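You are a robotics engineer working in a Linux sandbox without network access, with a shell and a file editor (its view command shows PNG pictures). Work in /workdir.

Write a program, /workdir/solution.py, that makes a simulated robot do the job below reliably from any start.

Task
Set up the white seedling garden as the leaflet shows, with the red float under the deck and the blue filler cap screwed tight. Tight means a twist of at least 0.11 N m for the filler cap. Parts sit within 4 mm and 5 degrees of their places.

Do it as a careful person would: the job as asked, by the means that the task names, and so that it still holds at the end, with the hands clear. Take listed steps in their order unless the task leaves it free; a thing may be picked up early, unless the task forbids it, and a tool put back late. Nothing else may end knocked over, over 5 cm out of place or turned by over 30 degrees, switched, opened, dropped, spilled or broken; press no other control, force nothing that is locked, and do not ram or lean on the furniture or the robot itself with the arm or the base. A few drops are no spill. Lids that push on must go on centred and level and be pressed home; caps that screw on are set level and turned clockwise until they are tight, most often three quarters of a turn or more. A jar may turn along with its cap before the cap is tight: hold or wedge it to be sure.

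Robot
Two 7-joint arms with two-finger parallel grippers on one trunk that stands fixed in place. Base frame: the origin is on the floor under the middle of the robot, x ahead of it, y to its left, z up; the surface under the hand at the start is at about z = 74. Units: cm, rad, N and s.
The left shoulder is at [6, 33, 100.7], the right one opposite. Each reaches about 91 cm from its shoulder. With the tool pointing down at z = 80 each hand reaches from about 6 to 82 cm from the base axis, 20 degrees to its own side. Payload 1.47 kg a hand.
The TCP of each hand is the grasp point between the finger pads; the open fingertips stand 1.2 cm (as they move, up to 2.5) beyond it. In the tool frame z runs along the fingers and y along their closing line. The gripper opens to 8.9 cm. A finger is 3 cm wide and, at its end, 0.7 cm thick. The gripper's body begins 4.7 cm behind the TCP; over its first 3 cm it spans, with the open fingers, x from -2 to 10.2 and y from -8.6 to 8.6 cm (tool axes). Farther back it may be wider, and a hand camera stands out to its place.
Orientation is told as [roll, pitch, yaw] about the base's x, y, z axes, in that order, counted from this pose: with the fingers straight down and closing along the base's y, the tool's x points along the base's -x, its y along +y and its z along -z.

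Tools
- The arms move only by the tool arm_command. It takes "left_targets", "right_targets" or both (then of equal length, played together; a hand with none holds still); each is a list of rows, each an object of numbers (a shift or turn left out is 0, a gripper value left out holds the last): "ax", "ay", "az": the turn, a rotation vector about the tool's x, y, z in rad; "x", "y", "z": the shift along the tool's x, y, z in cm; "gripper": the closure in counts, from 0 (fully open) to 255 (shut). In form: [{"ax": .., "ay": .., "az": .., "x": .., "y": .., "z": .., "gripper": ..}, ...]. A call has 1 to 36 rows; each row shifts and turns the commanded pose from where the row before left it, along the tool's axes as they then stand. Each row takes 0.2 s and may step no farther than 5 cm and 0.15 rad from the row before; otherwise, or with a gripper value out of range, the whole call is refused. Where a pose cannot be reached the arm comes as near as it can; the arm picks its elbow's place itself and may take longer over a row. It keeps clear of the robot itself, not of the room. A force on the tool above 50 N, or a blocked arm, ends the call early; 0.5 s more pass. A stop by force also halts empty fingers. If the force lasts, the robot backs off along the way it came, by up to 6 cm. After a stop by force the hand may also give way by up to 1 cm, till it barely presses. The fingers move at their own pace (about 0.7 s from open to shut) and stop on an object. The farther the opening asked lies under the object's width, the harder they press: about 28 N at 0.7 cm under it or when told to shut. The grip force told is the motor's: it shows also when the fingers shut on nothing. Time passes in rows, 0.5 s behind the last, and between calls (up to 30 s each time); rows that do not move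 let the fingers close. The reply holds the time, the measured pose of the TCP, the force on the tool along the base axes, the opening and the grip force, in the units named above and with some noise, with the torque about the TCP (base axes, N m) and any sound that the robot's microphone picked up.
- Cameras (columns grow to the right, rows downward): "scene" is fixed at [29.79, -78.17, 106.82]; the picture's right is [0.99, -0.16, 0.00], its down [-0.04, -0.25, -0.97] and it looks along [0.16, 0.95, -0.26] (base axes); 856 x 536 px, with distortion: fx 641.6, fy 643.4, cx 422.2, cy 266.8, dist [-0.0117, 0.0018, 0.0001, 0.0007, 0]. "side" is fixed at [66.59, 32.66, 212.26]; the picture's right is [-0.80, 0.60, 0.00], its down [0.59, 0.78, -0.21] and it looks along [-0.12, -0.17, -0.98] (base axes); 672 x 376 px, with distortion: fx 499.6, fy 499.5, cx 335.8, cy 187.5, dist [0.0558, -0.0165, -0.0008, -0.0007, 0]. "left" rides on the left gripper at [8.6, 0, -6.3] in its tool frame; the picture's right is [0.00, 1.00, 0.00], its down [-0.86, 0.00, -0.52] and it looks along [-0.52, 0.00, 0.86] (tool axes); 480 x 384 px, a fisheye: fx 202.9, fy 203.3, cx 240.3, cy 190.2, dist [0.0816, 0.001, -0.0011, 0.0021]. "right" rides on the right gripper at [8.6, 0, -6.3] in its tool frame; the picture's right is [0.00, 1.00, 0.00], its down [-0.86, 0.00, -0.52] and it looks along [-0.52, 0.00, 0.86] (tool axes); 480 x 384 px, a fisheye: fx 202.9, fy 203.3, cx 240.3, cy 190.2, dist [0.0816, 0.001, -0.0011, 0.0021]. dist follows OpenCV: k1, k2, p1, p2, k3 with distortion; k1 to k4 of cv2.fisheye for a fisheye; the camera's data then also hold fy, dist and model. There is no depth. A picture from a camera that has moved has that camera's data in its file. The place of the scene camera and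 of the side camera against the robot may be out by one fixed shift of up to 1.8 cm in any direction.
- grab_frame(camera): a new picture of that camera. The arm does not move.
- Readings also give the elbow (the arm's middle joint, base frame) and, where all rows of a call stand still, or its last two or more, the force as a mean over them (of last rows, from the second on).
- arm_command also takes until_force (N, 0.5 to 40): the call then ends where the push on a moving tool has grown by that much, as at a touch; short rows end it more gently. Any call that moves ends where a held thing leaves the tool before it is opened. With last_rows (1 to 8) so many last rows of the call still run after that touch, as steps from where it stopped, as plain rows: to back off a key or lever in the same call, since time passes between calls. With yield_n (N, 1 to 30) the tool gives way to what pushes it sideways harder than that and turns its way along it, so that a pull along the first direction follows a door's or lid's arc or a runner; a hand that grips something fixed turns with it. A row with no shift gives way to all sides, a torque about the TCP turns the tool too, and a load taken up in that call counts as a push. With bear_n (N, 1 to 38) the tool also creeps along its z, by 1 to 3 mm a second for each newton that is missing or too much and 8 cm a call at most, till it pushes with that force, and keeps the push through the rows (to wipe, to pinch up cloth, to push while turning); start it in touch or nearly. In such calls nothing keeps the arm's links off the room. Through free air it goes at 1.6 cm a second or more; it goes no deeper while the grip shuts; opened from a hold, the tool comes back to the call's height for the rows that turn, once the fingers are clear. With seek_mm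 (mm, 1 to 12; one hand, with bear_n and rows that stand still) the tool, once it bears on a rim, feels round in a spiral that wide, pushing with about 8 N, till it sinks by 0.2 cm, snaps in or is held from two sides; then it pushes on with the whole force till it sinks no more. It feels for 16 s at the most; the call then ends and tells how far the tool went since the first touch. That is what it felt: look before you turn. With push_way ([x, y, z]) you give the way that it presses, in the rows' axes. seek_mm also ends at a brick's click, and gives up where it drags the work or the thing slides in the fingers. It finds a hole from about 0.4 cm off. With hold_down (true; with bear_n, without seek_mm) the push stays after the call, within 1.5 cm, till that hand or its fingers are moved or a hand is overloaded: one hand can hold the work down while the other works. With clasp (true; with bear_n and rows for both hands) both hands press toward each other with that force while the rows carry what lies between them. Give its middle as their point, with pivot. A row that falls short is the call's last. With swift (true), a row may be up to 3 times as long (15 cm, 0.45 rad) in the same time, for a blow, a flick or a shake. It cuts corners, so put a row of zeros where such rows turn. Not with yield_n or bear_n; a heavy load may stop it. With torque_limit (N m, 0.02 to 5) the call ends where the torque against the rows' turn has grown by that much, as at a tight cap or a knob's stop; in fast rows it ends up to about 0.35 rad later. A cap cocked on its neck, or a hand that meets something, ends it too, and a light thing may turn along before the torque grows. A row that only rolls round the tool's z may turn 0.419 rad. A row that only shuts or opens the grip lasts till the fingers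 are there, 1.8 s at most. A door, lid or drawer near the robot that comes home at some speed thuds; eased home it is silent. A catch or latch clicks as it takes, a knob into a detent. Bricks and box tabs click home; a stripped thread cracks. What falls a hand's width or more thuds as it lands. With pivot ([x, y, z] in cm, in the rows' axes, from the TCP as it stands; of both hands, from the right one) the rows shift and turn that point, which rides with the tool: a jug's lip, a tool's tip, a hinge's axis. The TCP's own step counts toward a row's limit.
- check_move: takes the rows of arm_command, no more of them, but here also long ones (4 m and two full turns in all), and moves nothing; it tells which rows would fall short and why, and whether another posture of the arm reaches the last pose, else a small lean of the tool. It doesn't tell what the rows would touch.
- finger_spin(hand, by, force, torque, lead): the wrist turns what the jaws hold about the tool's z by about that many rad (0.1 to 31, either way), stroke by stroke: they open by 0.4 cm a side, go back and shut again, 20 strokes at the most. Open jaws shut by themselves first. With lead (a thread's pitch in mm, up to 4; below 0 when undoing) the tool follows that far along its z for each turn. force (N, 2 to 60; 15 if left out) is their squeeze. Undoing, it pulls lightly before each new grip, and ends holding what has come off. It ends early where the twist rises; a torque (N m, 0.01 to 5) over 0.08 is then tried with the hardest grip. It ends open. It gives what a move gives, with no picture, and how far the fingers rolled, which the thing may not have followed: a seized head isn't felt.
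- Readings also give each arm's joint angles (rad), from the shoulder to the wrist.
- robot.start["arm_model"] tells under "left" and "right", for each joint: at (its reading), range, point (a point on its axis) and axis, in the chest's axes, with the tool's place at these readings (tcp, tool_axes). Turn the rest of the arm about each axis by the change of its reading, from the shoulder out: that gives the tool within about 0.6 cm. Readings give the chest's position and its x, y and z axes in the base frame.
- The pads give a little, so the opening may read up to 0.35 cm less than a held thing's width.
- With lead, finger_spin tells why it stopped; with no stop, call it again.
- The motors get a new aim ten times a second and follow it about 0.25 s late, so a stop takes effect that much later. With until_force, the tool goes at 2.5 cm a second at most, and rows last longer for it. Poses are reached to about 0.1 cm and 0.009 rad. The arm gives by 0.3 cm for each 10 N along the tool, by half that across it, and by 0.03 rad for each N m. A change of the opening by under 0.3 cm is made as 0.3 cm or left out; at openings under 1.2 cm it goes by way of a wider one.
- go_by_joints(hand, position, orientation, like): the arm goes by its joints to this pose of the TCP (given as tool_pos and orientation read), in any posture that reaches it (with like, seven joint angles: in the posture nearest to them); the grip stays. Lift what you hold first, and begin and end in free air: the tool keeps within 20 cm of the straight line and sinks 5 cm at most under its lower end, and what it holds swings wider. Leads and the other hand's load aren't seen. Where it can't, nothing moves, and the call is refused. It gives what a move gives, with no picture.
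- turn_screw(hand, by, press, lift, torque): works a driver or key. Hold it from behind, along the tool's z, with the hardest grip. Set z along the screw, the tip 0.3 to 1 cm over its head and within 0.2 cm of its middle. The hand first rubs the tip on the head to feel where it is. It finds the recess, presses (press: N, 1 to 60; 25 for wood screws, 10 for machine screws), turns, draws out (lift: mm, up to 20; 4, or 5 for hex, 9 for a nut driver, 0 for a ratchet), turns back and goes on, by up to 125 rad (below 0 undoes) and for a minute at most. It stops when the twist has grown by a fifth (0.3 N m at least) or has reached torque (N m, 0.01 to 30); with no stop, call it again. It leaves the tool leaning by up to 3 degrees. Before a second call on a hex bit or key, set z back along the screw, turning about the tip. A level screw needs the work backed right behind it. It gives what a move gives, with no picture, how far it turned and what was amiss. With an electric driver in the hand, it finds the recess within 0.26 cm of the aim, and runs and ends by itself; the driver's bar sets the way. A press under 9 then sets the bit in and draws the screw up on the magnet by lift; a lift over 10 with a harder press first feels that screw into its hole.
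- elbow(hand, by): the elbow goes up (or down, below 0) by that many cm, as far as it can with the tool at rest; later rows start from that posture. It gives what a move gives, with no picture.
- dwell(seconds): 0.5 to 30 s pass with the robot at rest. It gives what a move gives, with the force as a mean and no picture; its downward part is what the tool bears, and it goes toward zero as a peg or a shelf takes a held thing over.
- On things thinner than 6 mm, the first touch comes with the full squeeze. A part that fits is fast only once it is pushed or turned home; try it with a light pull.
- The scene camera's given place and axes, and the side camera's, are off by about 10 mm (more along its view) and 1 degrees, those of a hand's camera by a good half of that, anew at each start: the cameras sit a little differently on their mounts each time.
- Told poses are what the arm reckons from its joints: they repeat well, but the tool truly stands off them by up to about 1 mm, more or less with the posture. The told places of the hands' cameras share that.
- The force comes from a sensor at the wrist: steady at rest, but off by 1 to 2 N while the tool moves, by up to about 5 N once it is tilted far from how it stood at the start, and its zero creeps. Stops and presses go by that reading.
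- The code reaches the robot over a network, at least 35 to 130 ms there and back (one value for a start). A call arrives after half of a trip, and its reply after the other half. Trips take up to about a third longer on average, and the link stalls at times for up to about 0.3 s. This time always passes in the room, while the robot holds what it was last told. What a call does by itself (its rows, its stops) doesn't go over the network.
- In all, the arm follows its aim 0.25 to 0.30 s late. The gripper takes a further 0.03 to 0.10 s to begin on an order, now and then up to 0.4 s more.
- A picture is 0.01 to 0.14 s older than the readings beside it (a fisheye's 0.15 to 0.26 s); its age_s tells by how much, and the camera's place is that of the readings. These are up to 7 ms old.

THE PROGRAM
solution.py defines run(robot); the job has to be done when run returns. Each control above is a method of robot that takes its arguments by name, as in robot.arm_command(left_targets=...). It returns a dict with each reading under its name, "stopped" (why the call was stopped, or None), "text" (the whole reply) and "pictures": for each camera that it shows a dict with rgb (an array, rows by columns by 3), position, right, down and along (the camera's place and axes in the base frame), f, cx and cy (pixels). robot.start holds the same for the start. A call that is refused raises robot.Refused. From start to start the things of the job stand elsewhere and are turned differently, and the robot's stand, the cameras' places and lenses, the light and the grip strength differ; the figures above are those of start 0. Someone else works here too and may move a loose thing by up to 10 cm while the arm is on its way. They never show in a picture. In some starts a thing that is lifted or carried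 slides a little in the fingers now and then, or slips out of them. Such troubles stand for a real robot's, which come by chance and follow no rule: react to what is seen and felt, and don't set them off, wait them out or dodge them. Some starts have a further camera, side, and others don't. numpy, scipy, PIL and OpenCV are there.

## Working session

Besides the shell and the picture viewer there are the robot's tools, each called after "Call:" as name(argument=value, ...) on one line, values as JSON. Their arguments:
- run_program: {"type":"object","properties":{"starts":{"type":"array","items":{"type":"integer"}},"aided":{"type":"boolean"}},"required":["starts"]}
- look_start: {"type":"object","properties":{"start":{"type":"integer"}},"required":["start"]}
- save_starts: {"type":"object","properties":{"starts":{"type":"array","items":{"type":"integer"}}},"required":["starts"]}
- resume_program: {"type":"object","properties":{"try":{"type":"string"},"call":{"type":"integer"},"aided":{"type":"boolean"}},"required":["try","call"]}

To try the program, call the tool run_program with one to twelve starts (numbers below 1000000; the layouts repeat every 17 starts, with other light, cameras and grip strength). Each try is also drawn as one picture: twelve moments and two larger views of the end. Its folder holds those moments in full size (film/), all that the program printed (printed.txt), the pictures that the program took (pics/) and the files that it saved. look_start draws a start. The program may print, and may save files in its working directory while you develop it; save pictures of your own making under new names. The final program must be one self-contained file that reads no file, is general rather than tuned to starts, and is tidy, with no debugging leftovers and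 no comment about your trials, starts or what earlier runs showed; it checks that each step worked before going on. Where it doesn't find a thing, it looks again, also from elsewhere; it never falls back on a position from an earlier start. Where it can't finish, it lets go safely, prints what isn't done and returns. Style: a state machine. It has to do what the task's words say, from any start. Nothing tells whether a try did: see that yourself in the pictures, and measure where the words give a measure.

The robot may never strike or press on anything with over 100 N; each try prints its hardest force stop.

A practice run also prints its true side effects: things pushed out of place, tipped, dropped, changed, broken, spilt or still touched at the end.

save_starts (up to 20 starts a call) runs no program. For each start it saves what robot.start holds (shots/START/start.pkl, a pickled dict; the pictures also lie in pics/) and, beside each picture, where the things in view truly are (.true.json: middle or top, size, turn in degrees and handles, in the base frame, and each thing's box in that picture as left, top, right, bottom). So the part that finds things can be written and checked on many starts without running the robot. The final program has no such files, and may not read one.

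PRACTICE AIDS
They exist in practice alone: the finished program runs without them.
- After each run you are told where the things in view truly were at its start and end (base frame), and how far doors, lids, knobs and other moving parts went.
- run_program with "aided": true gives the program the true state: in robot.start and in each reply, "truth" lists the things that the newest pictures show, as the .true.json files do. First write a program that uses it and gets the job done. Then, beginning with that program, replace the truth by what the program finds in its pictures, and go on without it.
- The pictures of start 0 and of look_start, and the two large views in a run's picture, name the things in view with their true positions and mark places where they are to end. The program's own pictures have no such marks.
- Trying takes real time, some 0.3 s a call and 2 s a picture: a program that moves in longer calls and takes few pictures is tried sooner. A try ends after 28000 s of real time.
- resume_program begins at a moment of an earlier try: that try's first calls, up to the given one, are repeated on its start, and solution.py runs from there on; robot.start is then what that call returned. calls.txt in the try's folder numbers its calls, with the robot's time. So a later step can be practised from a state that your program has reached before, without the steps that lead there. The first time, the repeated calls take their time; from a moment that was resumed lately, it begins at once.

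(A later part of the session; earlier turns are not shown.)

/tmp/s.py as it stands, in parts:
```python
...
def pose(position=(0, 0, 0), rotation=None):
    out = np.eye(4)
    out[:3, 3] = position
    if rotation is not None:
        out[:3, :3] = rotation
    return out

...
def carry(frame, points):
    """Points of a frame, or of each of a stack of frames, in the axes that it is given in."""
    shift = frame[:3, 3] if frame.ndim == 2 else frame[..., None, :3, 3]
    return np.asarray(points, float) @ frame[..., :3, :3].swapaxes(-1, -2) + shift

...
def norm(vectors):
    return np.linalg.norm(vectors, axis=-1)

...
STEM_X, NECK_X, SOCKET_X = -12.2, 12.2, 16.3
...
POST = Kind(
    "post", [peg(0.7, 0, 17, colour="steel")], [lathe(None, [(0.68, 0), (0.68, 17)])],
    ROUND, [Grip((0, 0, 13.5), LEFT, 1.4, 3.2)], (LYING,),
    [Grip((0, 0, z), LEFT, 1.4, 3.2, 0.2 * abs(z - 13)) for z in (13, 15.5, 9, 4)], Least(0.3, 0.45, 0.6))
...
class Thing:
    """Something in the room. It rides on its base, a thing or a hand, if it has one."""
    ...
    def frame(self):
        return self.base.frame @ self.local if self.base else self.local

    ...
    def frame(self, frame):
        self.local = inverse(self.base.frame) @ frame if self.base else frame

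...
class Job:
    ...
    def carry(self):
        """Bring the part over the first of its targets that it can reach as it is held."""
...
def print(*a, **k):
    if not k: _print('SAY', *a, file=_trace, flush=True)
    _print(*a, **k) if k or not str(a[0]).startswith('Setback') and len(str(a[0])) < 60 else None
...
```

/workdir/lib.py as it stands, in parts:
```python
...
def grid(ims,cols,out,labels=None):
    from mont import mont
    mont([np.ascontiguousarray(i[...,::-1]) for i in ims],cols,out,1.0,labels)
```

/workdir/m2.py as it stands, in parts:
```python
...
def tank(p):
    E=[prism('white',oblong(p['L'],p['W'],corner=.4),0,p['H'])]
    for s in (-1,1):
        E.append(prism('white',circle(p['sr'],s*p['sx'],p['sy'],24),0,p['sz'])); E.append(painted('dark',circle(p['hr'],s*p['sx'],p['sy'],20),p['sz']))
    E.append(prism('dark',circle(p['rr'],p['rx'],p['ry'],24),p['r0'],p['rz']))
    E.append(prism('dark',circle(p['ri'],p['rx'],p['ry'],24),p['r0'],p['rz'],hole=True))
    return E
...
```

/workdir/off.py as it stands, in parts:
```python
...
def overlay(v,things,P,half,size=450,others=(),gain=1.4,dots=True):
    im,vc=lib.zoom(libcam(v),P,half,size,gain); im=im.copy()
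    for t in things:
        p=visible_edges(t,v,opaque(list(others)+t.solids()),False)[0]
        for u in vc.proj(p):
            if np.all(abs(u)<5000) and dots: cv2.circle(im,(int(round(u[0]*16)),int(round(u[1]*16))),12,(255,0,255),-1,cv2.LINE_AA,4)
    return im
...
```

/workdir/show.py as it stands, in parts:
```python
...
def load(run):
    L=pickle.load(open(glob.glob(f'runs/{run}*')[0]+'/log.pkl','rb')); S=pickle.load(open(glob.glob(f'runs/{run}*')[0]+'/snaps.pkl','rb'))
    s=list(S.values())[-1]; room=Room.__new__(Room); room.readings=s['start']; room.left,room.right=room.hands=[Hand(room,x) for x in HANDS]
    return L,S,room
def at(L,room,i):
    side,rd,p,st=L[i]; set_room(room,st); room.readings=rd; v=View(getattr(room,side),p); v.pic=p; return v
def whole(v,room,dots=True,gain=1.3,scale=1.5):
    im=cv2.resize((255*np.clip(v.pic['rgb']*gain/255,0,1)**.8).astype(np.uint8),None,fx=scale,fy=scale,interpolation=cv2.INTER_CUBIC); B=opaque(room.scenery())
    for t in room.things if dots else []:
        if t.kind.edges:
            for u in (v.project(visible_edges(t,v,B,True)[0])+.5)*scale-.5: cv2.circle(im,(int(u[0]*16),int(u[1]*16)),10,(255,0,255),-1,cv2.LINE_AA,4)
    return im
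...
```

View /workdir/runs/051_start265/film.png

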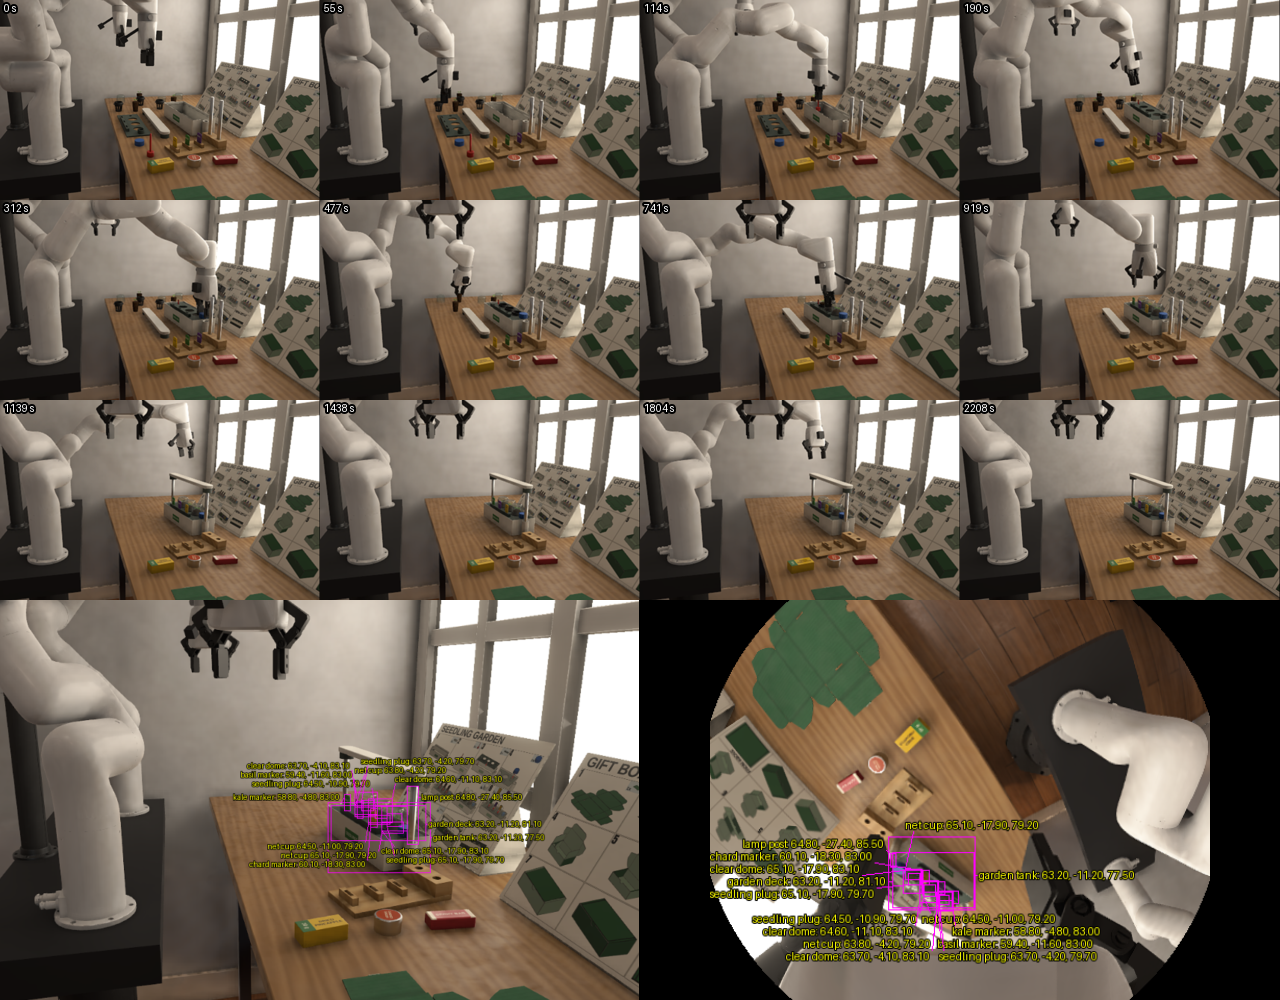

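View /workdir/runs/051_start266/film.png

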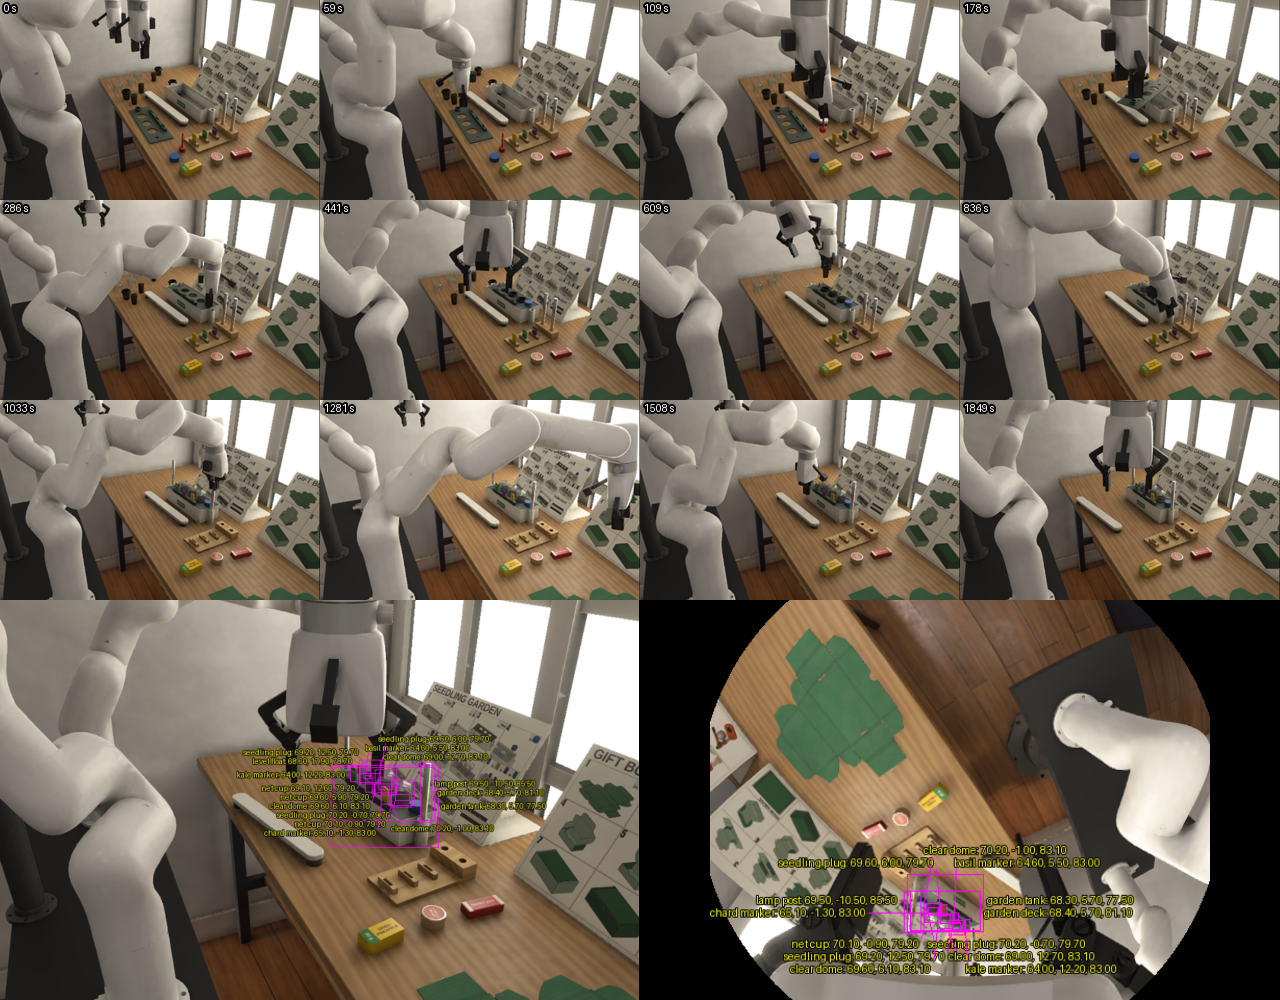

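```bash
cd /workdir && cat tt.sh t9.py; ./tt.sh 051_start265 736 745 | cut -c1-200 | head -50; echo; ./tt.sh 051_start266 700 751 | cut -c1-200 | head -70
```

```text
#!/bin/bash
# tt.sh RUN_startN from to [width] : trace between two calls
awk -v a=$2 -v b=$3 '/^\[/{c=substr($1,2)+0} c>=a&&c<b' runs/$1/trace.txt | grep -v "^  go\|^  arm  .*g 0\.[0-9] el" | sed 's/  */ /g; s/ T \[[^]]*\]//; s/ el [-0-9.]*//; s/ m\[[^]]*\]//; s/stopped in row/STOP/; s/until_force/uf/' | cut -c1-${4:-120}
"""t9.py half run_start:pic:name[:n] ... zoomed overlays from several runs (name '-' = whole picture; half may be given per item as :hN)"""
from show import *
ims=[]; C={}; labels=[]
for a in sys.argv[2:]:
    run,i,name,*o=a.split(':'); run=run.replace('_','_start'); half=next((float(x[1:]) for x in o if x[0]=='h'),float(sys.argv[1]))
    if run not in C: C[run]=load(run)
    L,S,room=C[run]; v=at(L,room,int(i)); labels.append(a[4:])
    if name=='-': ims.append(cv2.resize(whole(v,room,'n' not in o)[:,72:648],(400,400),interpolation=cv2.INTER_AREA)); continue
    t=min([t for t in room.things if t.name.startswith(name)],key=lambda t:norm(t.frame[:3,3]-v.hand.frame[:3,3])); P=carry(t.frame,np.vstack([e.points for e in t.kind.edges]).mean(0))
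    ims.append(overlay(v,[t],P,half,400,room.scenery(t.group()),1.2,'n' not in o))
lib.grid(ims,min(4,len(ims)),'v/a.png',labels)
[736] CHECK t=1062
 pic 151
 fit tank 0.77 301 d [-0.01 0.02 -0. 0. 0. -0.17]
 pic 152
 pic 153
 fit tank 0.60 934 d [-0.02 0.04 -0. 0. 0. 0.1 ]
 fit float 0.79 62 d [ 0.01 -0.03 0.01 0.16 0.12 0. ]
 fit float 0.81 65 d [-0.09 -0.18 0.04 -1.69 2.07 0. ]
 fit green marker 0.86 166 d [-0.06 -0.04 0.02 -0.19 0.64 -0.15]
 fit green marker 0.86 168 d [-0.11 -0.04 0.03 -0.66 2.14 -0.5 ]
 fit purple marker 0.86 167 d [-0.06 -0.06 -0.02 -0.22 0.3 -0.25]
 fit purple marker 0.88 171 d [-0.1 -0.1 -0.02 -2.09 1.66 -1.42]
 fit yellow marker 0.89 174 d [ 0. -0.03 0.03 0.27 0.19 -0.06]
 fit yellow marker 0.89 173 d [-0.01 -0.03 0.05 0.7 0.58 -0.17]
 fit post 0.69 39 d [-0.02 0. -0. 0.02 -0.11 -0. ]
 fit post 0.87 46 d [-0.25 0.91 -0.01 -0.15 -0.7 -0. ]
 DOUBT post 3
 fit post 0.89 58 d [-0.09 0.01 0. 0.01 0.1 -0. ]
 fit post 0.77 60 d [-0.2 -0.38 0.05 -1.69 0.71 0. ]
 fit lamp bar 0.66 327 d [-0.05 -0.03 0.11 0.99 -0.03 -0.08]
 fit lamp bar 0.67 328 d [-0.07 -0.03 0.11 1.14 -0.05 -0.12]
SAY Setback: the post isn't in its seat

[704] SEAT t=1027
 arm {'uf': 4.0} [69.41,-10.52,93.17] F [-0.2,0.4,0.6] w 1.4 g 28.1 5.4s STOP 23d): the force on the tool changed by as 
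 arm {'bear_n': 8} [69.45,-10.49,93.16] F [-0.4,0.1,7.6] w 1.4 g 28.2 2.2s 
 arm [69.39,-10.53,93.16] F [1.1,0.5,2.2] w 1.4 g 27.5 0.7s 
[707] RELEASE t=1036 off [ 0.02 0.16 -0.02 0.36 0.27 -74.88]
[709] CHECK t=1038
 pic 142
 fit tank 0.74 361 d [-0.02 0.01 -0. 0. 0. 0.04]
 pic 143
 pic 144
 fit tank 0.63 953 d [ 0.04 0.02 -0. 0. 0. -0.01]
 fit float 0.82 96 d [ 0.02 0.02 -0.05 -0.09 0.22 -0. ]
 fit float 0.82 97 d [-0.09 0.12 -0.08 1.3 1.83 0. ]
 fit dome 0.72 196 d [-0.1 0.06 0.06 -0.29 0.12 0. ]
 fit dome 0.73 199 d [-0.09 0.1 0.11 -0.47 1.65 -0. ]
 fit dome 0.68 172 d [ 0.01 0.03 0.01 -0.05 -0.36 -0. ]
 fit dome 0.69 180 d [ 0.01 0.05 0.19 -0.31 -4.15 0. ]
 fit dome 0.68 176 d [-0.02 -0.01 0.04 0.47 0.15 0. ]
 fit dome 0.70 180 d [-0.04 -0.01 0.03 2.22 1.69 -0. ]
 fit green marker 0.86 168 d [-0. 0.04 -0.01 -0.05 0.28 0.22]
 fit green marker 0.86 168 d [-0.02 0.05 -0.02 -0.15 0.93 0.54]
 fit purple marker 0.86 167 d [ 0.03 0.01 -0.01 -0.13 0.34 0.08]
 fit purple marker 0.86 167 d [ 0.02 0. -0.01 -0.5 0.69 0.35]
 fit yellow marker 0.87 169 d [-0.03 0.04 0. -0. -0.3 -0.17]
 fit yellow marker 0.87 169 d [-0.04 0.04 0.01 0.16 -0.33 -0.45]
 fit post 0.65 112 d [-0.01 -0.04 -0.01 0.02 0.01 0. ]
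 fit post 0.83 131 d [ 0.08 -0.23 -0.2 3.98 1.86 0. ]
 DOUBT post 3
 fit post 0.71 149 d [-0.03 -0.08 -0.1 -0.17 -0.11 -0. ]
 fit post 0.72 151 d [-0.09 -0.17 -0.13 -0.94 0.3 0. ]
SAY Setback: the post isn't in its seat
[718] RECOVER t=1052
[718] CHOOSE t=1052
[718] SEARCH t=1052
 pic 145
 pic 146
 pic 147
 best post 0.75 201 d [ 0.1 -0.05 0.04 0.17 -0.14 0. ] lean 0.00
 find post lean 0.0 z 74 28[63.5 4. ] 17[66.8 -7.8] 13[ 77.3 -20.8]
 find post lean 1.6 z 75 22[ 81.1 -45. ] 20[ 81.3 -28.1] 14[ 90. -21.1]
 find post lean 0.0 z 80 24[68.2 -9.6] 13[64.7 -4.3] 11[64.2 11.7]
 find post lean 1.6 z 81 29[62.9 -8.6] 20[61.7 9.4] 16[63. -7.2]
 pic 148
 pic 149
 pic 150
 best post 0.40 156 d [ -6.82 11.3 10.55 90.58 131.52 -43.55] lean 1.49
 best post 0.80 130 d [ -0.2 1.4 0.28 87.59 10.06 -45.88] lean 0.00
 PIN post True [ 69.44 -10.5 88.9 ] lean 0.00 
 pic 151
 pic 152
 pic 153
 best post 0.44 235 d [ 0.06 -0.24 0.25 -0.22 -0.23 0. ] lean 0.01
 best post 0.87 277 d [ -0.07 1.09 -8.07 66.29 71.42 -66.03] lean 1.57
 PIN post True [63.48 4.85 74.68] lean 1.57 
[747] CHOOSE t=1113
[747] APPROACH t=1113 lamp bar [55.74 8.97] right tilt 0.00 DRAW
 arm [62.68,1.24,94.99] F [-0.1,0.3,-0.3] w 0.0 g 22.4 31.6s 
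 pic 154
 fit lamp bar 0.95 108 d [ 0. 0.09 -0. 0. 0. -0.15]
```

```bash
cd /workdir && cat off.py show.py; for d in runs/0{32,40,44,46,49,51}_start*; do awk -v d=$d '/^\[[0-9]+\]/{st=$2} /fit post/{ if(st=="CHECK") printf "%s ", $3 } END{print d}' $d/trace.txt; done 2>/dev/null | cut -c1-150
```

```text
import glob,pickle,json,sys,time
for f in sorted(glob.glob('/workdir/src/*.py')): exec(compile(open(f).read(),f,'exec'))
import lib
np.set_printoptions(precision=2,suppress=True,linewidth=170)
def truth(n):
    n%=17; T={}
    for k in (n,n+17,n+34):
        for f in glob.glob(f'/workdir/shots/{k}/pics/*.true.json'):
            for t in json.load(open(f))['things']: T[(t['name'],tuple(np.round(t['centre'])))]=t
    return list(T.values())
class Stub:
    class Refused(Exception): pass
def replay(folder):
    L=pickle.load(open(folder+'/log.pkl','rb')); r=Stub(); r.start={**L[0][1],'pictures':{L[0][0]:L[0][2],L[1][0]:L[1][2]}}
    room=Room(r); V=[]
    for e in L:
        side,rd,p=e[:3]
        room.readings=rd; h=room.left if side=='left' else room.right
        v=View(h,p); v.pic=p; v.rd=rd; v.extra=e[3:] ; V.append(v)
    return room,V
def libcam(v):
    c=v.camera; return lib.Cam({**v.pic,'position':c[:3,3],'right':c[:3,0],'down':c[:3,1],'along':c[:3,2]})
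def overlay(v,things,P,half,size=450,others=(),gain=1.4,dots=True):
    im,vc=lib.zoom(libcam(v),P,half,size,gain); im=im.copy()
    for t in things:
        p=visible_edges(t,v,opaque(list(others)+t.solids()),False)[0]
        for u in vc.proj(p):
            if np.all(abs(u)<5000) and dots: cv2.circle(im,(int(round(u[0]*16)),int(round(u[1]*16))),12,(255,0,255),-1,cv2.LINE_AA,4)
    return im
def xyy(f): return np.r_[f[:2,3],np.degrees(yaw_of(f))]
"""show.py RUN pic:thing[:half] ... -> v/a.png; thing index/name in the room state of the NEXT picture (after the fits)"""
from off import *
_o=open; exec(open('dev/log.py').read().split("_view_init =")[0].replace("open('trace.txt', 'w')","sys.stdout"))
def load(run):
    L=pickle.load(open(glob.glob(f'runs/{run}*')[0]+'/log.pkl','rb')); S=pickle.load(open(glob.glob(f'runs/{run}*')[0]+'/snaps.pkl','rb'))
    s=list(S.values())[-1]; room=Room.__new__(Room); room.readings=s['start']; room.left,room.right=room.hands=[Hand(room,x) for x in HANDS]
    return L,S,room
def at(L,room,i):
    side,rd,p,st=L[i]; set_room(room,st); room.readings=rd; v=View(getattr(room,side),p); v.pic=p; return v
def whole(v,room,dots=True,gain=1.3,scale=1.5):
    im=cv2.resize((255*np.clip(v.pic['rgb']*gain/255,0,1)**.8).astype(np.uint8),None,fx=scale,fy=scale,interpolation=cv2.INTER_CUBIC); B=opaque(room.scenery())
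    for t in room.things if dots else []:
        if t.kind.edges:
            for u in (v.project(visible_edges(t,v,B,True)[0])+.5)*scale-.5: cv2.circle(im,(int(u[0]*16),int(u[1]*16)),10,(255,0,255),-1,cv2.LINE_AA,4)
    return im
if __name__=='__main__':
    L,S,room=load(sys.argv[1]); ims=[]
    for a in sys.argv[2:]:
        i=int(a.strip('n')); ims.append(whole(at(L,room,i),room,'n' not in a))
    lib.grid(ims,2 if len(ims)<5 else 3,'v/a.png',sys.argv[2:])
0.59 0.70 0.67 0.78 0.75 0.75 0.86 0.87 0.83 0.84 runs/032_start113
0.78 0.79 0.69 0.70 0.65 0.65 0.79 0.80 0.77 0.82 runs/032_start114
0.67 0.72 0.75 0.81 0.75 0.75 0.89 0.89 0.89 0.90 runs/032_start115
0.78 0.81 0.80 0.81 0.72 0.72 0.87 0.87 0.81 0.81 runs/032_start116
0.75 0.77 0.76 0.75 0.73 0.74 0.86 0.84 0.85 0.85 runs/032_start117
0.74 0.75 0.79 0.79 0.75 0.76 0.81 0.84 0.71 0.73 runs/032_start118
0.75 0.75 0.76 0.80 0.75 0.76 0.84 0.83 0.87 0.87 runs/032_start119
0.64 0.63 0.76 0.75 0.68 0.71 0.83 0.84 0.81 0.88 runs/032_start120
0.71 0.70 0.80 0.82 0.77 0.77 0.86 0.86 0.81 0.83 runs/032_start121
0.76 0.76 0.79 0.81 0.76 0.76 0.84 0.83 0.78 0.78 runs/032_start122
0.63 0.64 0.70 0.73 0.58 0.60 0.85 0.85 0.79 0.78 runs/032_start123
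0.66 0.70 0.81 0.82 0.74 0.75 0.77 0.78 0.86 0.86 runs/032_start124
0.73 0.74 0.78 0.73 0.69 0.71 0.81 0.81 0.86 0.86 runs/040_start153
0.55 0.53 0.75 0.75 0.76 0.73 0.84 0.84 0.85 0.86 runs/040_start154
0.70 0.70 0.73 0.76 0.79 0.79 0.79 0.82 0.77 0.86 runs/040_start155
0.60 0.66 0.74 0.78 0.70 0.71 0.79 0.80 0.74 0.76 runs/040_start156
0.64 0.75 0.73 0.79 0.78 0.78 0.87 0.87 0.87 0.89 runs/040_start157
0.69 0.71 0.78 0.80 0.76 0.76 0.82 0.83 0.79 0.81 runs/040_start158
0.63 0.74 0.77 0.81 0.76 0.76 0.85 0.83 0.82 0.85 runs/040_start163
0.73 0.79 0.72 0.78 0.71 0.76 0.86 0.87 0.89 0.91 runs/040_start164
0.73 0.81 0.75 0.75 0.70 0.71 0.86 0.86 0.82 0.85 runs/040_start165
0.70 0.77 0.76 0.84 0.73 0.71 0.87 0.88 0.88 0.90 runs/040_start166
0.75 0.81 0.71 0.78 0.73 0.73 0.83 0.83 0.77 0.81 runs/040_start167
0.53 0.59 0.68 0.69 0.70 0.71 0.78 0.78 0.78 0.90 runs/040_start168
0.71 0.70 0.75 0.75 0.79 0.80 0.80 0.79 0.86 0.89 runs/044_start197
runs/044_start198
0.79 0.80 0.66 0.69 0.66 0.72 0.75 0.75 0.85 0.84 runs/044_start199
0.66 0.80 0.75 0.83 0.75 0.75 0.87 0.88 0.86 0.88 runs/044_start200
0.74 0.77 0.68 0.73 0.69 0.69 0.69 0.74 0.81 0.87 runs/044_start201
0.68 0.73 0.74 0.75 0.68 0.70 0.85 0.85 0.79 0.81 runs/044_start202
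0.69 0.75 0.81 0.81 0.69 0.69 0.81 0.82 0.78 0.80 runs/044_start203
0.73 0.73 0.77 0.80 0.59 0.61 0.66 0.71 0.76 0.78 runs/044_start204
0.68 0.71 0.67 0.69 0.72 0.73 0.83 0.83 0.81 0.83 runs/044_start206
runs/044_start207
0.77 0.62 0.70 0.78 0.77 0.80 0.74 0.76 0.90 0.89 runs/044_start210
0.68 0.71 0.79 0.80 0.67 0.67 0.80 0.81 0.78 0.78 runs/044_start224
0.70 0.79 0.69 0.79 0.68 0.68 0.85 0.87 0.87 0.88 runs/046_start225
0.69 0.71 0.71 0.80 0.79 0.81 0.82 0.81 0.86 0.88 runs/046_start226
0.78 0.47 0.67 0.74 0.73 0.80 0.73 0.79 0.86 0.86 runs/046_start227
0.85 0.86 0.74 0.73 0.75 0.76 0.87 0.88 0.75 0.75 runs/046_start228
0.60 0.62 0.73 0.73 0.72 0.72 0.76 0.77 0.86 0.86 runs/046_start229
0.82 0.83 0.70 0.72 0.79 0.78 0.81 0.81 0.81 0.83 runs/046_start230
0.66 0.65 0.74 0.75 0.77 0.78 0.70 0.69 0.84 0.85 runs/046_start231
0.82 0.82 0.66 0.75 0.73 0.73 0.86 0.87 0.90 0.92 runs/046_start232
0.64 0.70 0.65 0.68 0.64 0.63 0.77 0.71 0.76 0.80 runs/046_start233
0.54 0.76 0.63 0.74 0.72 0.84 0.74 0.75 0.74 0.81 0.90 0.92 runs/046_start234
0.70 0.71 0.73 0.78 0.70 0.71 0.80 0.79 0.83 0.84 runs/046_start235
0.64 0.64 0.73 0.74 0.76 0.77 0.80 0.82 0.82 0.83 runs/046_start236
0.73 0.72 0.79 0.79 0.72 0.70 0.79 0.80 0.81 0.82 runs/049_start207
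0.75 0.74 0.73 0.77 0.70 0.71 0.70 0.74 0.75 0.77 runs/049_start71
0.56 0.57 0.72 0.72 0.70 0.72 0.82 0.84 0.82 0.88 runs/051_start256
0.66 0.73 0.72 0.77 0.76 0.76 0.87 0.89 0.82 0.83 runs/051_start257
0.77 0.79 0.83 0.84 0.70 0.71 0.78 0.78 0.83 0.82 runs/051_start258
0.64 0.68 0.72 0.79 0.64 0.65 0.91 0.91 0.89 0.91 runs/051_start259
0.67 0.70 0.68 0.75 0.64 0.69 0.81 0.81 0.76 0.86 runs/051_start260
0.84 0.68 0.66 0.77 0.74 0.80 0.70 0.77 0.90 0.90 runs/051_start261
0.82 0.83 0.85 0.86 0.78 0.77 0.83 0.84 0.73 0.74 runs/051_start262
0.64 0.67 0.79 0.79 0.73 0.73 0.72 0.72 0.83 0.83 runs/051_start263
0.71 0.74 0.71 0.72 0.74 0.75 0.74 0.76 0.82 0.83 runs/051_start264
0.74 0.74 0.79 0.80 0.79 0.80 0.69 0.87 0.89 0.77 runs/051_start265
0.58 0.57 0.65 0.83 0.71 0.72 runs/051_start266
0.62 0.63 0.61 0.63 0.68 0.69 0.61 0.61 0.73 0.74 runs/051_start267
```

```bash
cd /workdir && cat > b1.py <<'E'
from show import *
ims=[];lab=[]
for run,pics in (('051_start265',(151,152,153)),('051_start266',(142,143,144))):
    L,S,room=load(run)
    for i in pics:
        v=at(L,room,i); ims.append(whole(v,room,True,1.5,1.2)); lab.append(f'{run[-3:]} {i}')
lib.grid(ims,3,'v/a.png',lab)
E
python3 b1.py
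```

```text
(no output)
```

View /workdir/v/a.png

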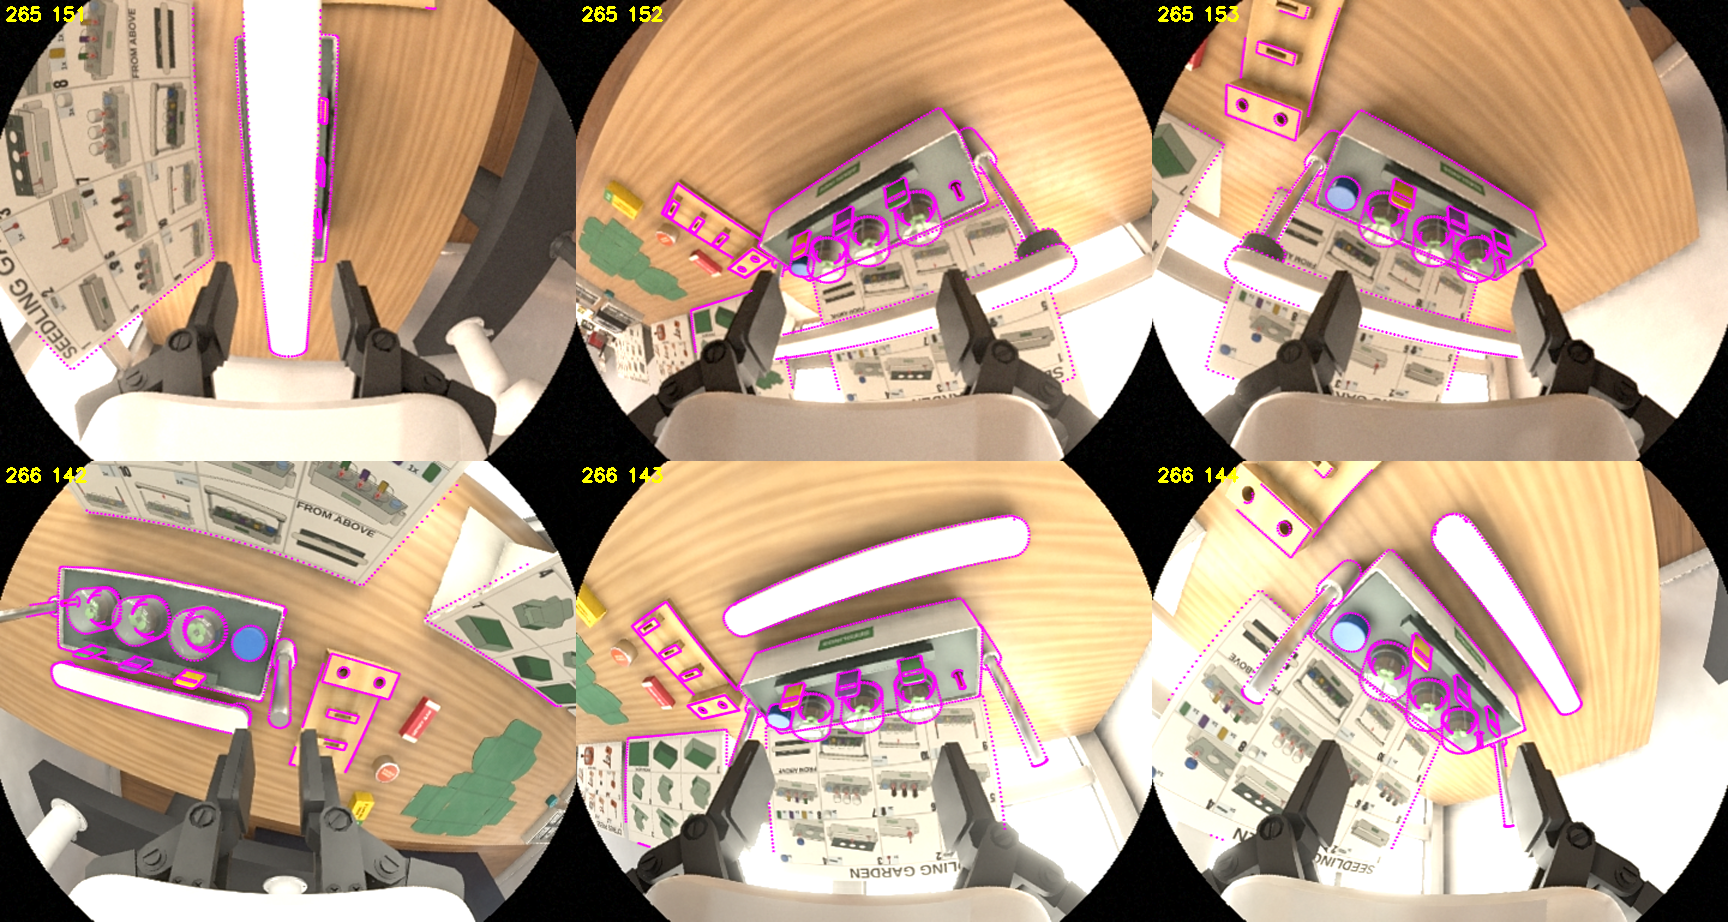

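```bash
cd /workdir && cat > b2.py <<'E'
from show import *
ims=[];lab=[]
for run,pics in (('051_start266',(142,143,144,146,147,151,152,153)),('051_start265',(152,))):
    L,S,room=load(run)
    v0=at(L,room,pics[0]); tank=room.tank.frame.copy()
    for i in pics:
        v=at(L,room,i)
        t=Thing(POST,tank@pose((-SOCKET_X,0,3.0)))
        P=carry(t.frame,(0,0,10))
        ims.append(overlay(v,[t],P,9,480,[],1.1,i not in (146,147))); lab.append(f'{run[-3:]} {i}')
lib.grid(ims,3,'v/a.png',lab)
E
python3 b2.py; ./tt.sh 051_start266 650 704 | cut -c1-160
```

```text
[652] GRASP t=964
 arm {'uf': 4.0} [69.9,-22.89,94.84] F [-0.4,0.9,0.2] w 3.17 g 0.1 2.2s 
 pic 132
 fit rack 0.70 772 d [-0.01 0.01 -0. 0. 0. -0.03]
 fit post 0.74 140 d [ 0. 0.02 -0. 0. 0. -0. ]
 arm {'uf': 4.0} [69.89,-22.86,91.41] F [-0.6,0.8,0.2] w 3.17 g 0.0 2.3s 
 pic 133
 fit rack 0.71 1125 d [ 0. 0.01 -0. 0. 0. -0.02]
 fit post 0.73 207 d [-0.01 0.02 -0. 0. 0. 0. ]
 arm [70.01,-22.89,91.41] F [-0.4,0.8,0.6] w 1.37 g 28.3 1.0s 
 arm [69.96,-22.87,100.35] F [-0.3,0.7,-0.7] w 1.37 g 27.9 1.4s 
[662] CARRY t=975
[670] AIM t=986
 pic 134
 fit post 0.77 47 d [ 0.1 0.01 0.1 -0.02 0.64 -0.01]
 fit tank 0.74 221 d [-0.02 0.08 -0. 0. 0. 0.12]
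 arm {'uf': 4.0} [66.19,21.54,97.69] F [-0.2,0.3,-0.7] w 1.37 g 27.9 2.7s 
 pic 135
 fit post 0.75 92 d [ 0.11 0.02 0.12 -0.02 0.75 -0. ]
 fit tank 0.72 431 d [-0.01 0. -0. 0. 0. 0.02]
 arm {'uf': 4.0} [66.21,21.53,97.69] F [-0.1,0.2,-0.4] w 1.37 g 27.9 1.0s 
[676] SEAT t=992
 arm {'uf': 4.0} [66.29,21.52,93.43] F [0.4,0.1,0.4] w 1.37 g 28.1 5.5s STOP 23d): the force on the tool changed by as m
 arm {'bear_n': 8} [66.33,21.56,93.4] F [-1.0,-1.2,8.0] w 1.37 g 27.8 2.2s 
 arm [66.29,21.56,93.42] F [0.3,0.4,3.5] w 1.37 g 28.2 0.8s 
[679] RELEASE t=1000 off [ -0.15 0.26 -0.01 0.35 0.57 -60.05]
[681] CHECK t=1002
 pic 136
 fit tank 0.71 275 d [ 0. -0.01 -0. 0. 0. 0.04]
 fit post 0.58 54 d [-0.01 -0.01 -0. -0.03 0.16 0. ]
 fit post 0.57 55 d [ 0.56 0.02 -0.39 1.6 -3.95 -0. ]
[683] CHOOSE t=1004
[683] APPROACH t=1004 post at the cap's end [ 69.88 -18.54] right tilt 0.15
 pic 137
 fit rack 0.74 335 d [-0.16 0.13 -0. 0. 0. 0.09]
 fit post 0.68 64 d [ 0.09 -0.01 -0. 0. 0. -0. ]
[687] GRASP t=1009
 arm {'uf': 4.0} [69.63,-18.4,94.66] F [-0.1,0.4,-0.1] w 3.24 g 0.1 2.2s 
 pic 138
 fit rack 0.75 643 d [-0.01 0. -0. 0. 0. -0.12]
 fit post 0.70 130 d [-0.02 -0.01 -0. 0. 0. -0. ]
 arm {'uf': 4.0} [69.71,-18.38,91.18] F [-0.2,0.2,0.3] w 3.24 g 0.1 2.3s 
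 pic 139
 fit rack 0.75 900 d [-0. 0.01 -0. 0. 0. 0. ]
 fit post 0.73 202 d [-0.01 -0. -0. 0. 0. -0. ]
 arm [69.71,-18.38,91.18] F [-0.2,0.2,0.3] w 1.4 g 28.2 1.0s 
 arm [69.66,-18.38,100.16] F [0.3,0.4,-0.5] w 1.4 g 27.8 1.4s 
[697] CARRY t=1021
[698] AIM t=1022
 pic 140
 fit post 0.63 55 d [-0.01 -0.04 -0. 0.18 -0.1 0.02]
 best post 0.68 63 d [-0.01 -0. 0.88 -0.04 1.65 -0.01] lean 0.03
 fit tank 0.78 316 d [-0.01 -0.11 -0. 0. 0. -0.13]
 arm {'uf': 4.0} [69.33,-10.5,97.44] F [-0.2,0.4,-0.4] w 1.4 g 28.5 2.0s 
 pic 141
 fit post 0.65 111 d [-0.01 -0.04 -0. 0.16 -0.18 0.02]
 best post 0.66 112 d [-0. -0.04 -0.01 0.16 -0.25 0.02] lean 0.00
 fit tank 0.76 606 d [ 0.01 0. -0. 0. 0. 0.01]
 arm {'uf': 4.0} [69.32,-10.52,97.4] F [0.0,0.3,-0.2] w 1.4 g 27.5 1.2s 
```

View /workdir/v/a.png

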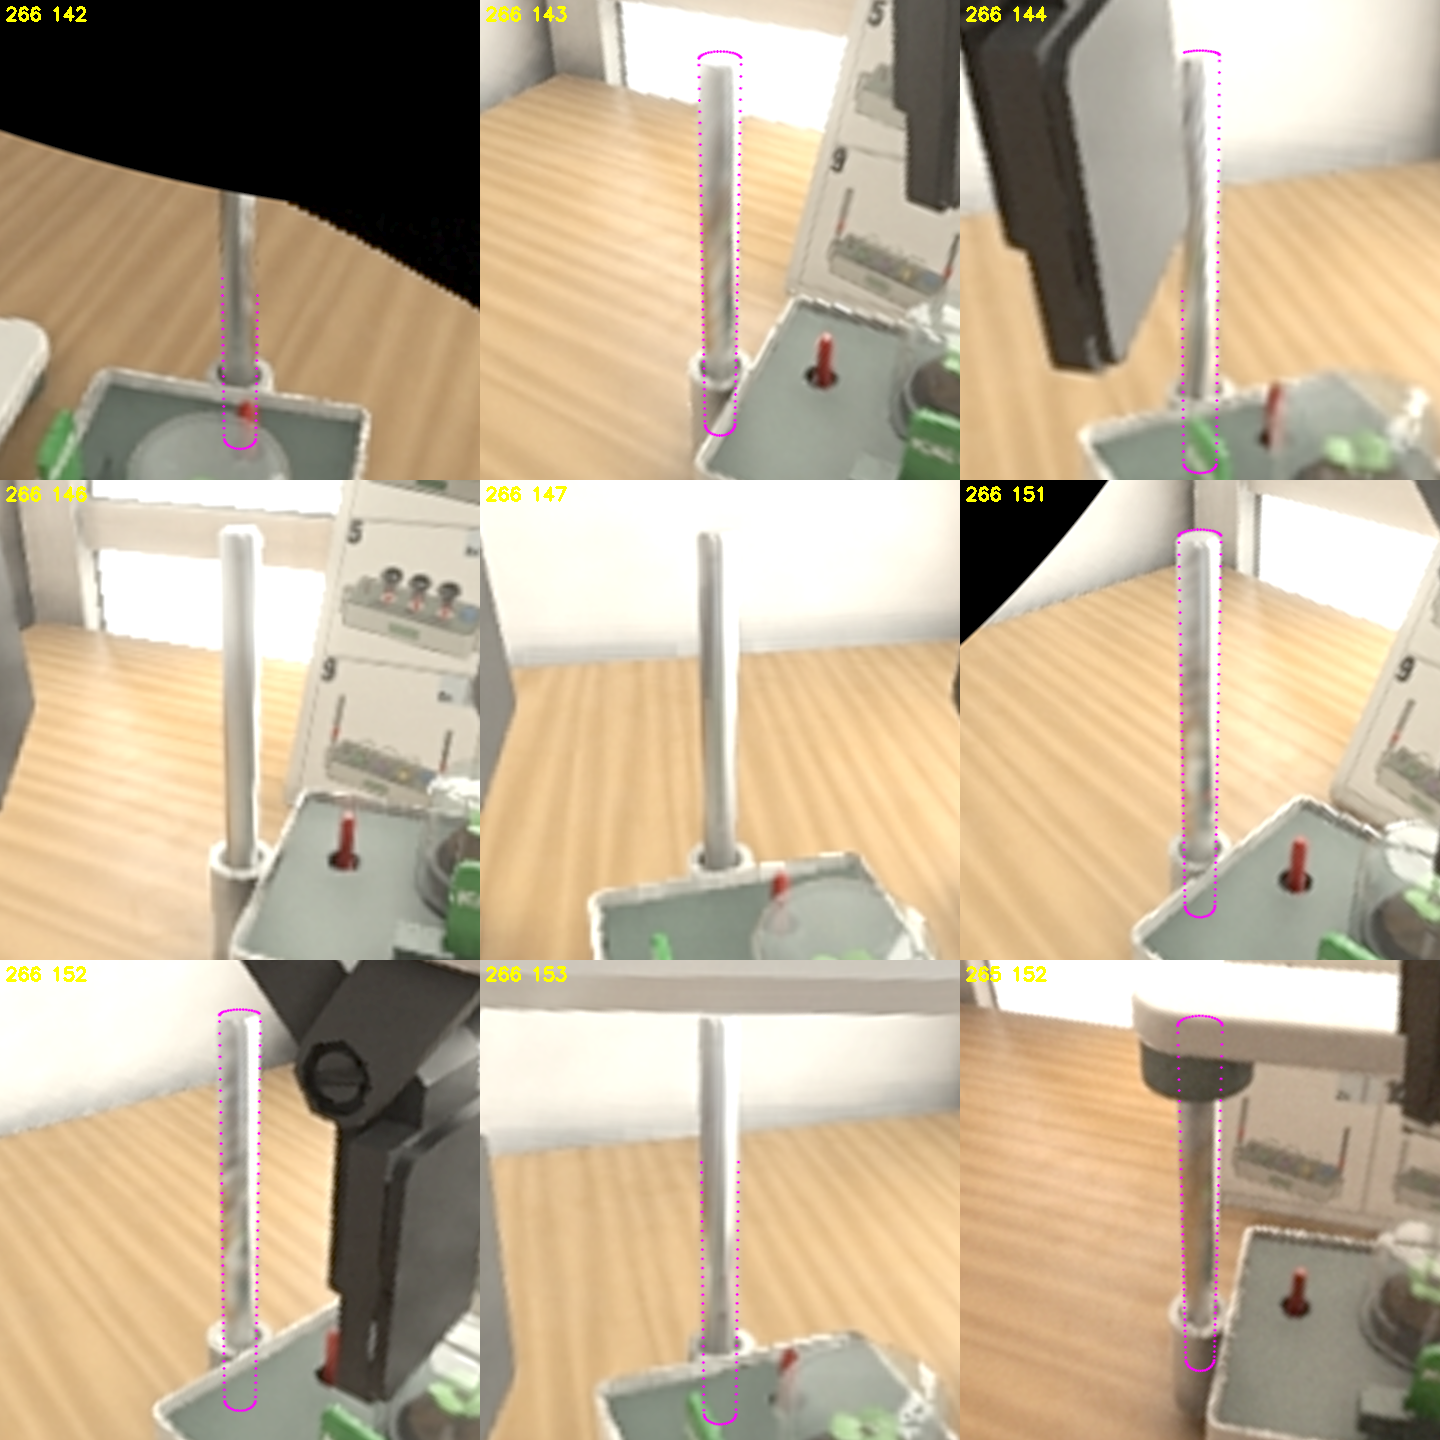

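```bash
cd /workdir; cat > b3.py <<'E'
import glob,re,collections,numpy as np
rows=collections.defaultdict(list)
for d in sorted(glob.glob('runs/0[45][0-9]_start*')):
    if d[5:8] not in ('040','044','046','049','051'): continue
    st=None;pics=0;pend=None
    for l in open(d+'/trace.txt'):
        m=re.match(r'\[\d+\] (\w+)',l)
        if m: st=m[1];pics=0;pend=None;continue
        if st!='CHECK': continue
        if l.startswith('  pic'): pics+=1
        m=re.match(r'\s+fit (.*?) (\d\.\d\d) (\d+) d \[(.*?)\]',l)
        if m and m[1]!='tank':
            if pend is None: pend=m
            else:
                v=np.array(m[4].split(),float)
                k='marker' if 'marker' in m[1] else m[1]
                rows[k,pics>1].append((float(pend[2]),float(m[2]),int(pend[3]),np.linalg.norm(v[:3]),np.linalg.norm(v[3:]),d[5:].replace('start','')));pend=None
for k in sorted(rows):
    r=rows[k];a=np.array([x[:5] for x in r]);gap=a[:,1]-a[:,0]
    print(k,len(r),'seated min/p5/med',np.percentile(a[:,0],[0,5,50]).round(2),'hits min/med',np.percentile(a[:,2],[0,50]),'gap top',[f'{gap[i]:.2f}/{a[i,3]:.1f}/{a[i,4]:.0f}' for i in np.argsort(-gap)[:5]])
E
python3 b3.py
```

```text
('cap', True) 48 seated min/p5/med [0.83 0.87 0.91] hits min/med [112.  133.5] gap top ['0.03/0.3/1', '0.02/0.2/2', '0.01/0.1/2', '0.01/0.0/3', '0.01/0.1/1']
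('deck', True) 49 seated min/p5/med [0.71 0.74 0.85] hits min/med [313. 387.] gap top ['0.02/0.0/1', '0.01/0.1/1', '0.01/0.1/0', '0.01/0.0/1', '0.01/0.0/1']
('dome', False) 96 seated min/p5/med [0.41 0.57 0.7 ] hits min/med [36. 70.] gap top ['0.23/0.6/1', '0.23/0.5/0', '0.16/0.6/2', '0.14/0.5/0', '0.13/0.4/0']
('dome', True) 295 seated min/p5/med [0.45 0.58 0.67] hits min/med [102. 180.] gap top ['0.10/0.5/5', '0.10/0.9/14', '0.10/0.8/11', '0.09/0.7/4', '0.09/0.8/6']
('float', True) 146 seated min/p5/med [0.57 0.62 0.79] hits min/med [45. 87.] gap top ['0.17/0.4/2', '0.15/0.5/0', '0.15/0.5/1', '0.15/0.2/4', '0.14/0.5/4']
('lamp bar', True) 47 seated min/p5/med [0.39 0.43 0.66] hits min/med [177. 327.] gap top ['0.02/0.3/2', '0.01/0.1/0', '0.01/0.2/1', '0.01/0.1/1', '0.01/0.1/2']
('marker', False) 96 seated min/p5/med [0.65 0.74 0.85] hits min/med [45. 58.] gap top ['0.10/0.3/1', '0.10/0.2/3', '0.07/0.2/4', '0.07/0.1/2', '0.07/0.1/1']
('marker', True) 336 seated min/p5/med [0.52 0.67 0.82] hits min/med [ 89. 160.] gap top ['0.19/0.1/10', '0.14/0.2/10', '0.07/0.2/6', '0.07/0.3/5', '0.06/0.3/5']
('net cup', False) 96 seated min/p5/med [0.58 0.6  0.65] hits min/med [32. 42.] gap top ['0.29/0.2/13', '0.24/0.1/13', '0.22/0.7/5', '0.21/0.7/5', '0.20/0.7/4']
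('net cup', True) 169 seated min/p5/med [0.63 0.67 0.74] hits min/med [ 79. 111.] gap top ['0.06/0.4/7', '0.06/0.4/5', '0.05/0.3/2', '0.04/0.2/0', '0.04/0.2/3']
('plug', False) 96 seated min/p5/med [0.37 0.49 0.62] hits min/med [11. 20.] gap top ['0.22/0.6/5', '0.22/0.7/3', '0.20/0.3/2', '0.18/0.7/3', '0.17/0.9/4']
('plug', True) 152 seated min/p5/med [0.58 0.62 0.69] hits min/med [34. 45.] gap top ['0.11/0.4/9', '0.09/0.3/8', '0.09/0.4/10', '0.09/0.3/8', '0.08/0.2/2']
('post', False) 48 seated min/p5/med [0.53 0.55 0.7 ] hits min/med [47. 63.] gap top ['0.22/0.7/3', '0.14/0.4/3', '0.11/0.6/3', '0.11/0.7/4', '0.09/0.6/1']
('post', True) 191 seated min/p5/med [0.59 0.66 0.76] hits min/med [ 36. 101.] gap top ['0.18/0.9/1', '0.18/0.3/4', '0.12/0.4/1', '0.12/0.5/0', '0.11/0.6/1']
```

```bash
cd /workdir && cat >> b3.py <<'E'
print()
for k in (('lamp bar',True),('dome',True),('marker',True),('float',True)):
    print(k,[f'{x[0]:.2f}/{x[1]:.2f}/{x[5]}' for x in sorted(rows[k])[:7]])
print([f'{x[0]:.2f}/{x[1]:.2f}/{x[2]}/{x[3]:.1f}/{x[5]}' for x in sorted(rows['float',True],key=lambda x:x[0]-x[1])[:7]])
E
python3 b3.py | tail -5; grep -n "least=Least(0.3, 0.45" src_040/d_parts.py src_046/d_parts.py
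```

```text
('lamp bar', True) ['0.39/0.39/040_157', '0.40/0.41/044_197', '0.42/0.44/044_224', '0.46/0.46/040_166', '0.46/0.47/040_158', '0.47/0.47/044_206', '0.47/0.47/040_165']
('dome', True) ['0.45/0.45/046_230', '0.47/0.33/046_230', '0.47/0.44/046_230', '0.52/0.53/040_167', '0.53/0.62/046_228', '0.54/0.57/040_167', '0.54/0.58/046_229']
('marker', True) ['0.52/0.71/046_233', '0.61/0.66/046_233', '0.62/0.68/044_204', '0.63/0.57/044_204', '0.63/0.65/046_229', '0.63/0.66/051_267', '0.64/0.63/040_156']
('float', True) ['0.57/0.59/046_230', '0.59/0.58/051_264', '0.59/0.64/046_225', '0.59/0.72/046_234', '0.60/0.69/040_156', '0.60/0.69/040_164', '0.61/0.70/046_228']
['0.68/0.85/54/0.4/046_227', '0.66/0.81/52/0.5/044_201', '0.72/0.87/57/0.5/046_230', '0.66/0.81/52/0.2/046_236', '0.71/0.85/83/0.5/044_200', '0.69/0.82/55/0.4/040_168', '0.59/0.72/48/0.4/046_234']
src_046/d_parts.py:122:    least=Least(0.3, 0.45, 0.6))
```

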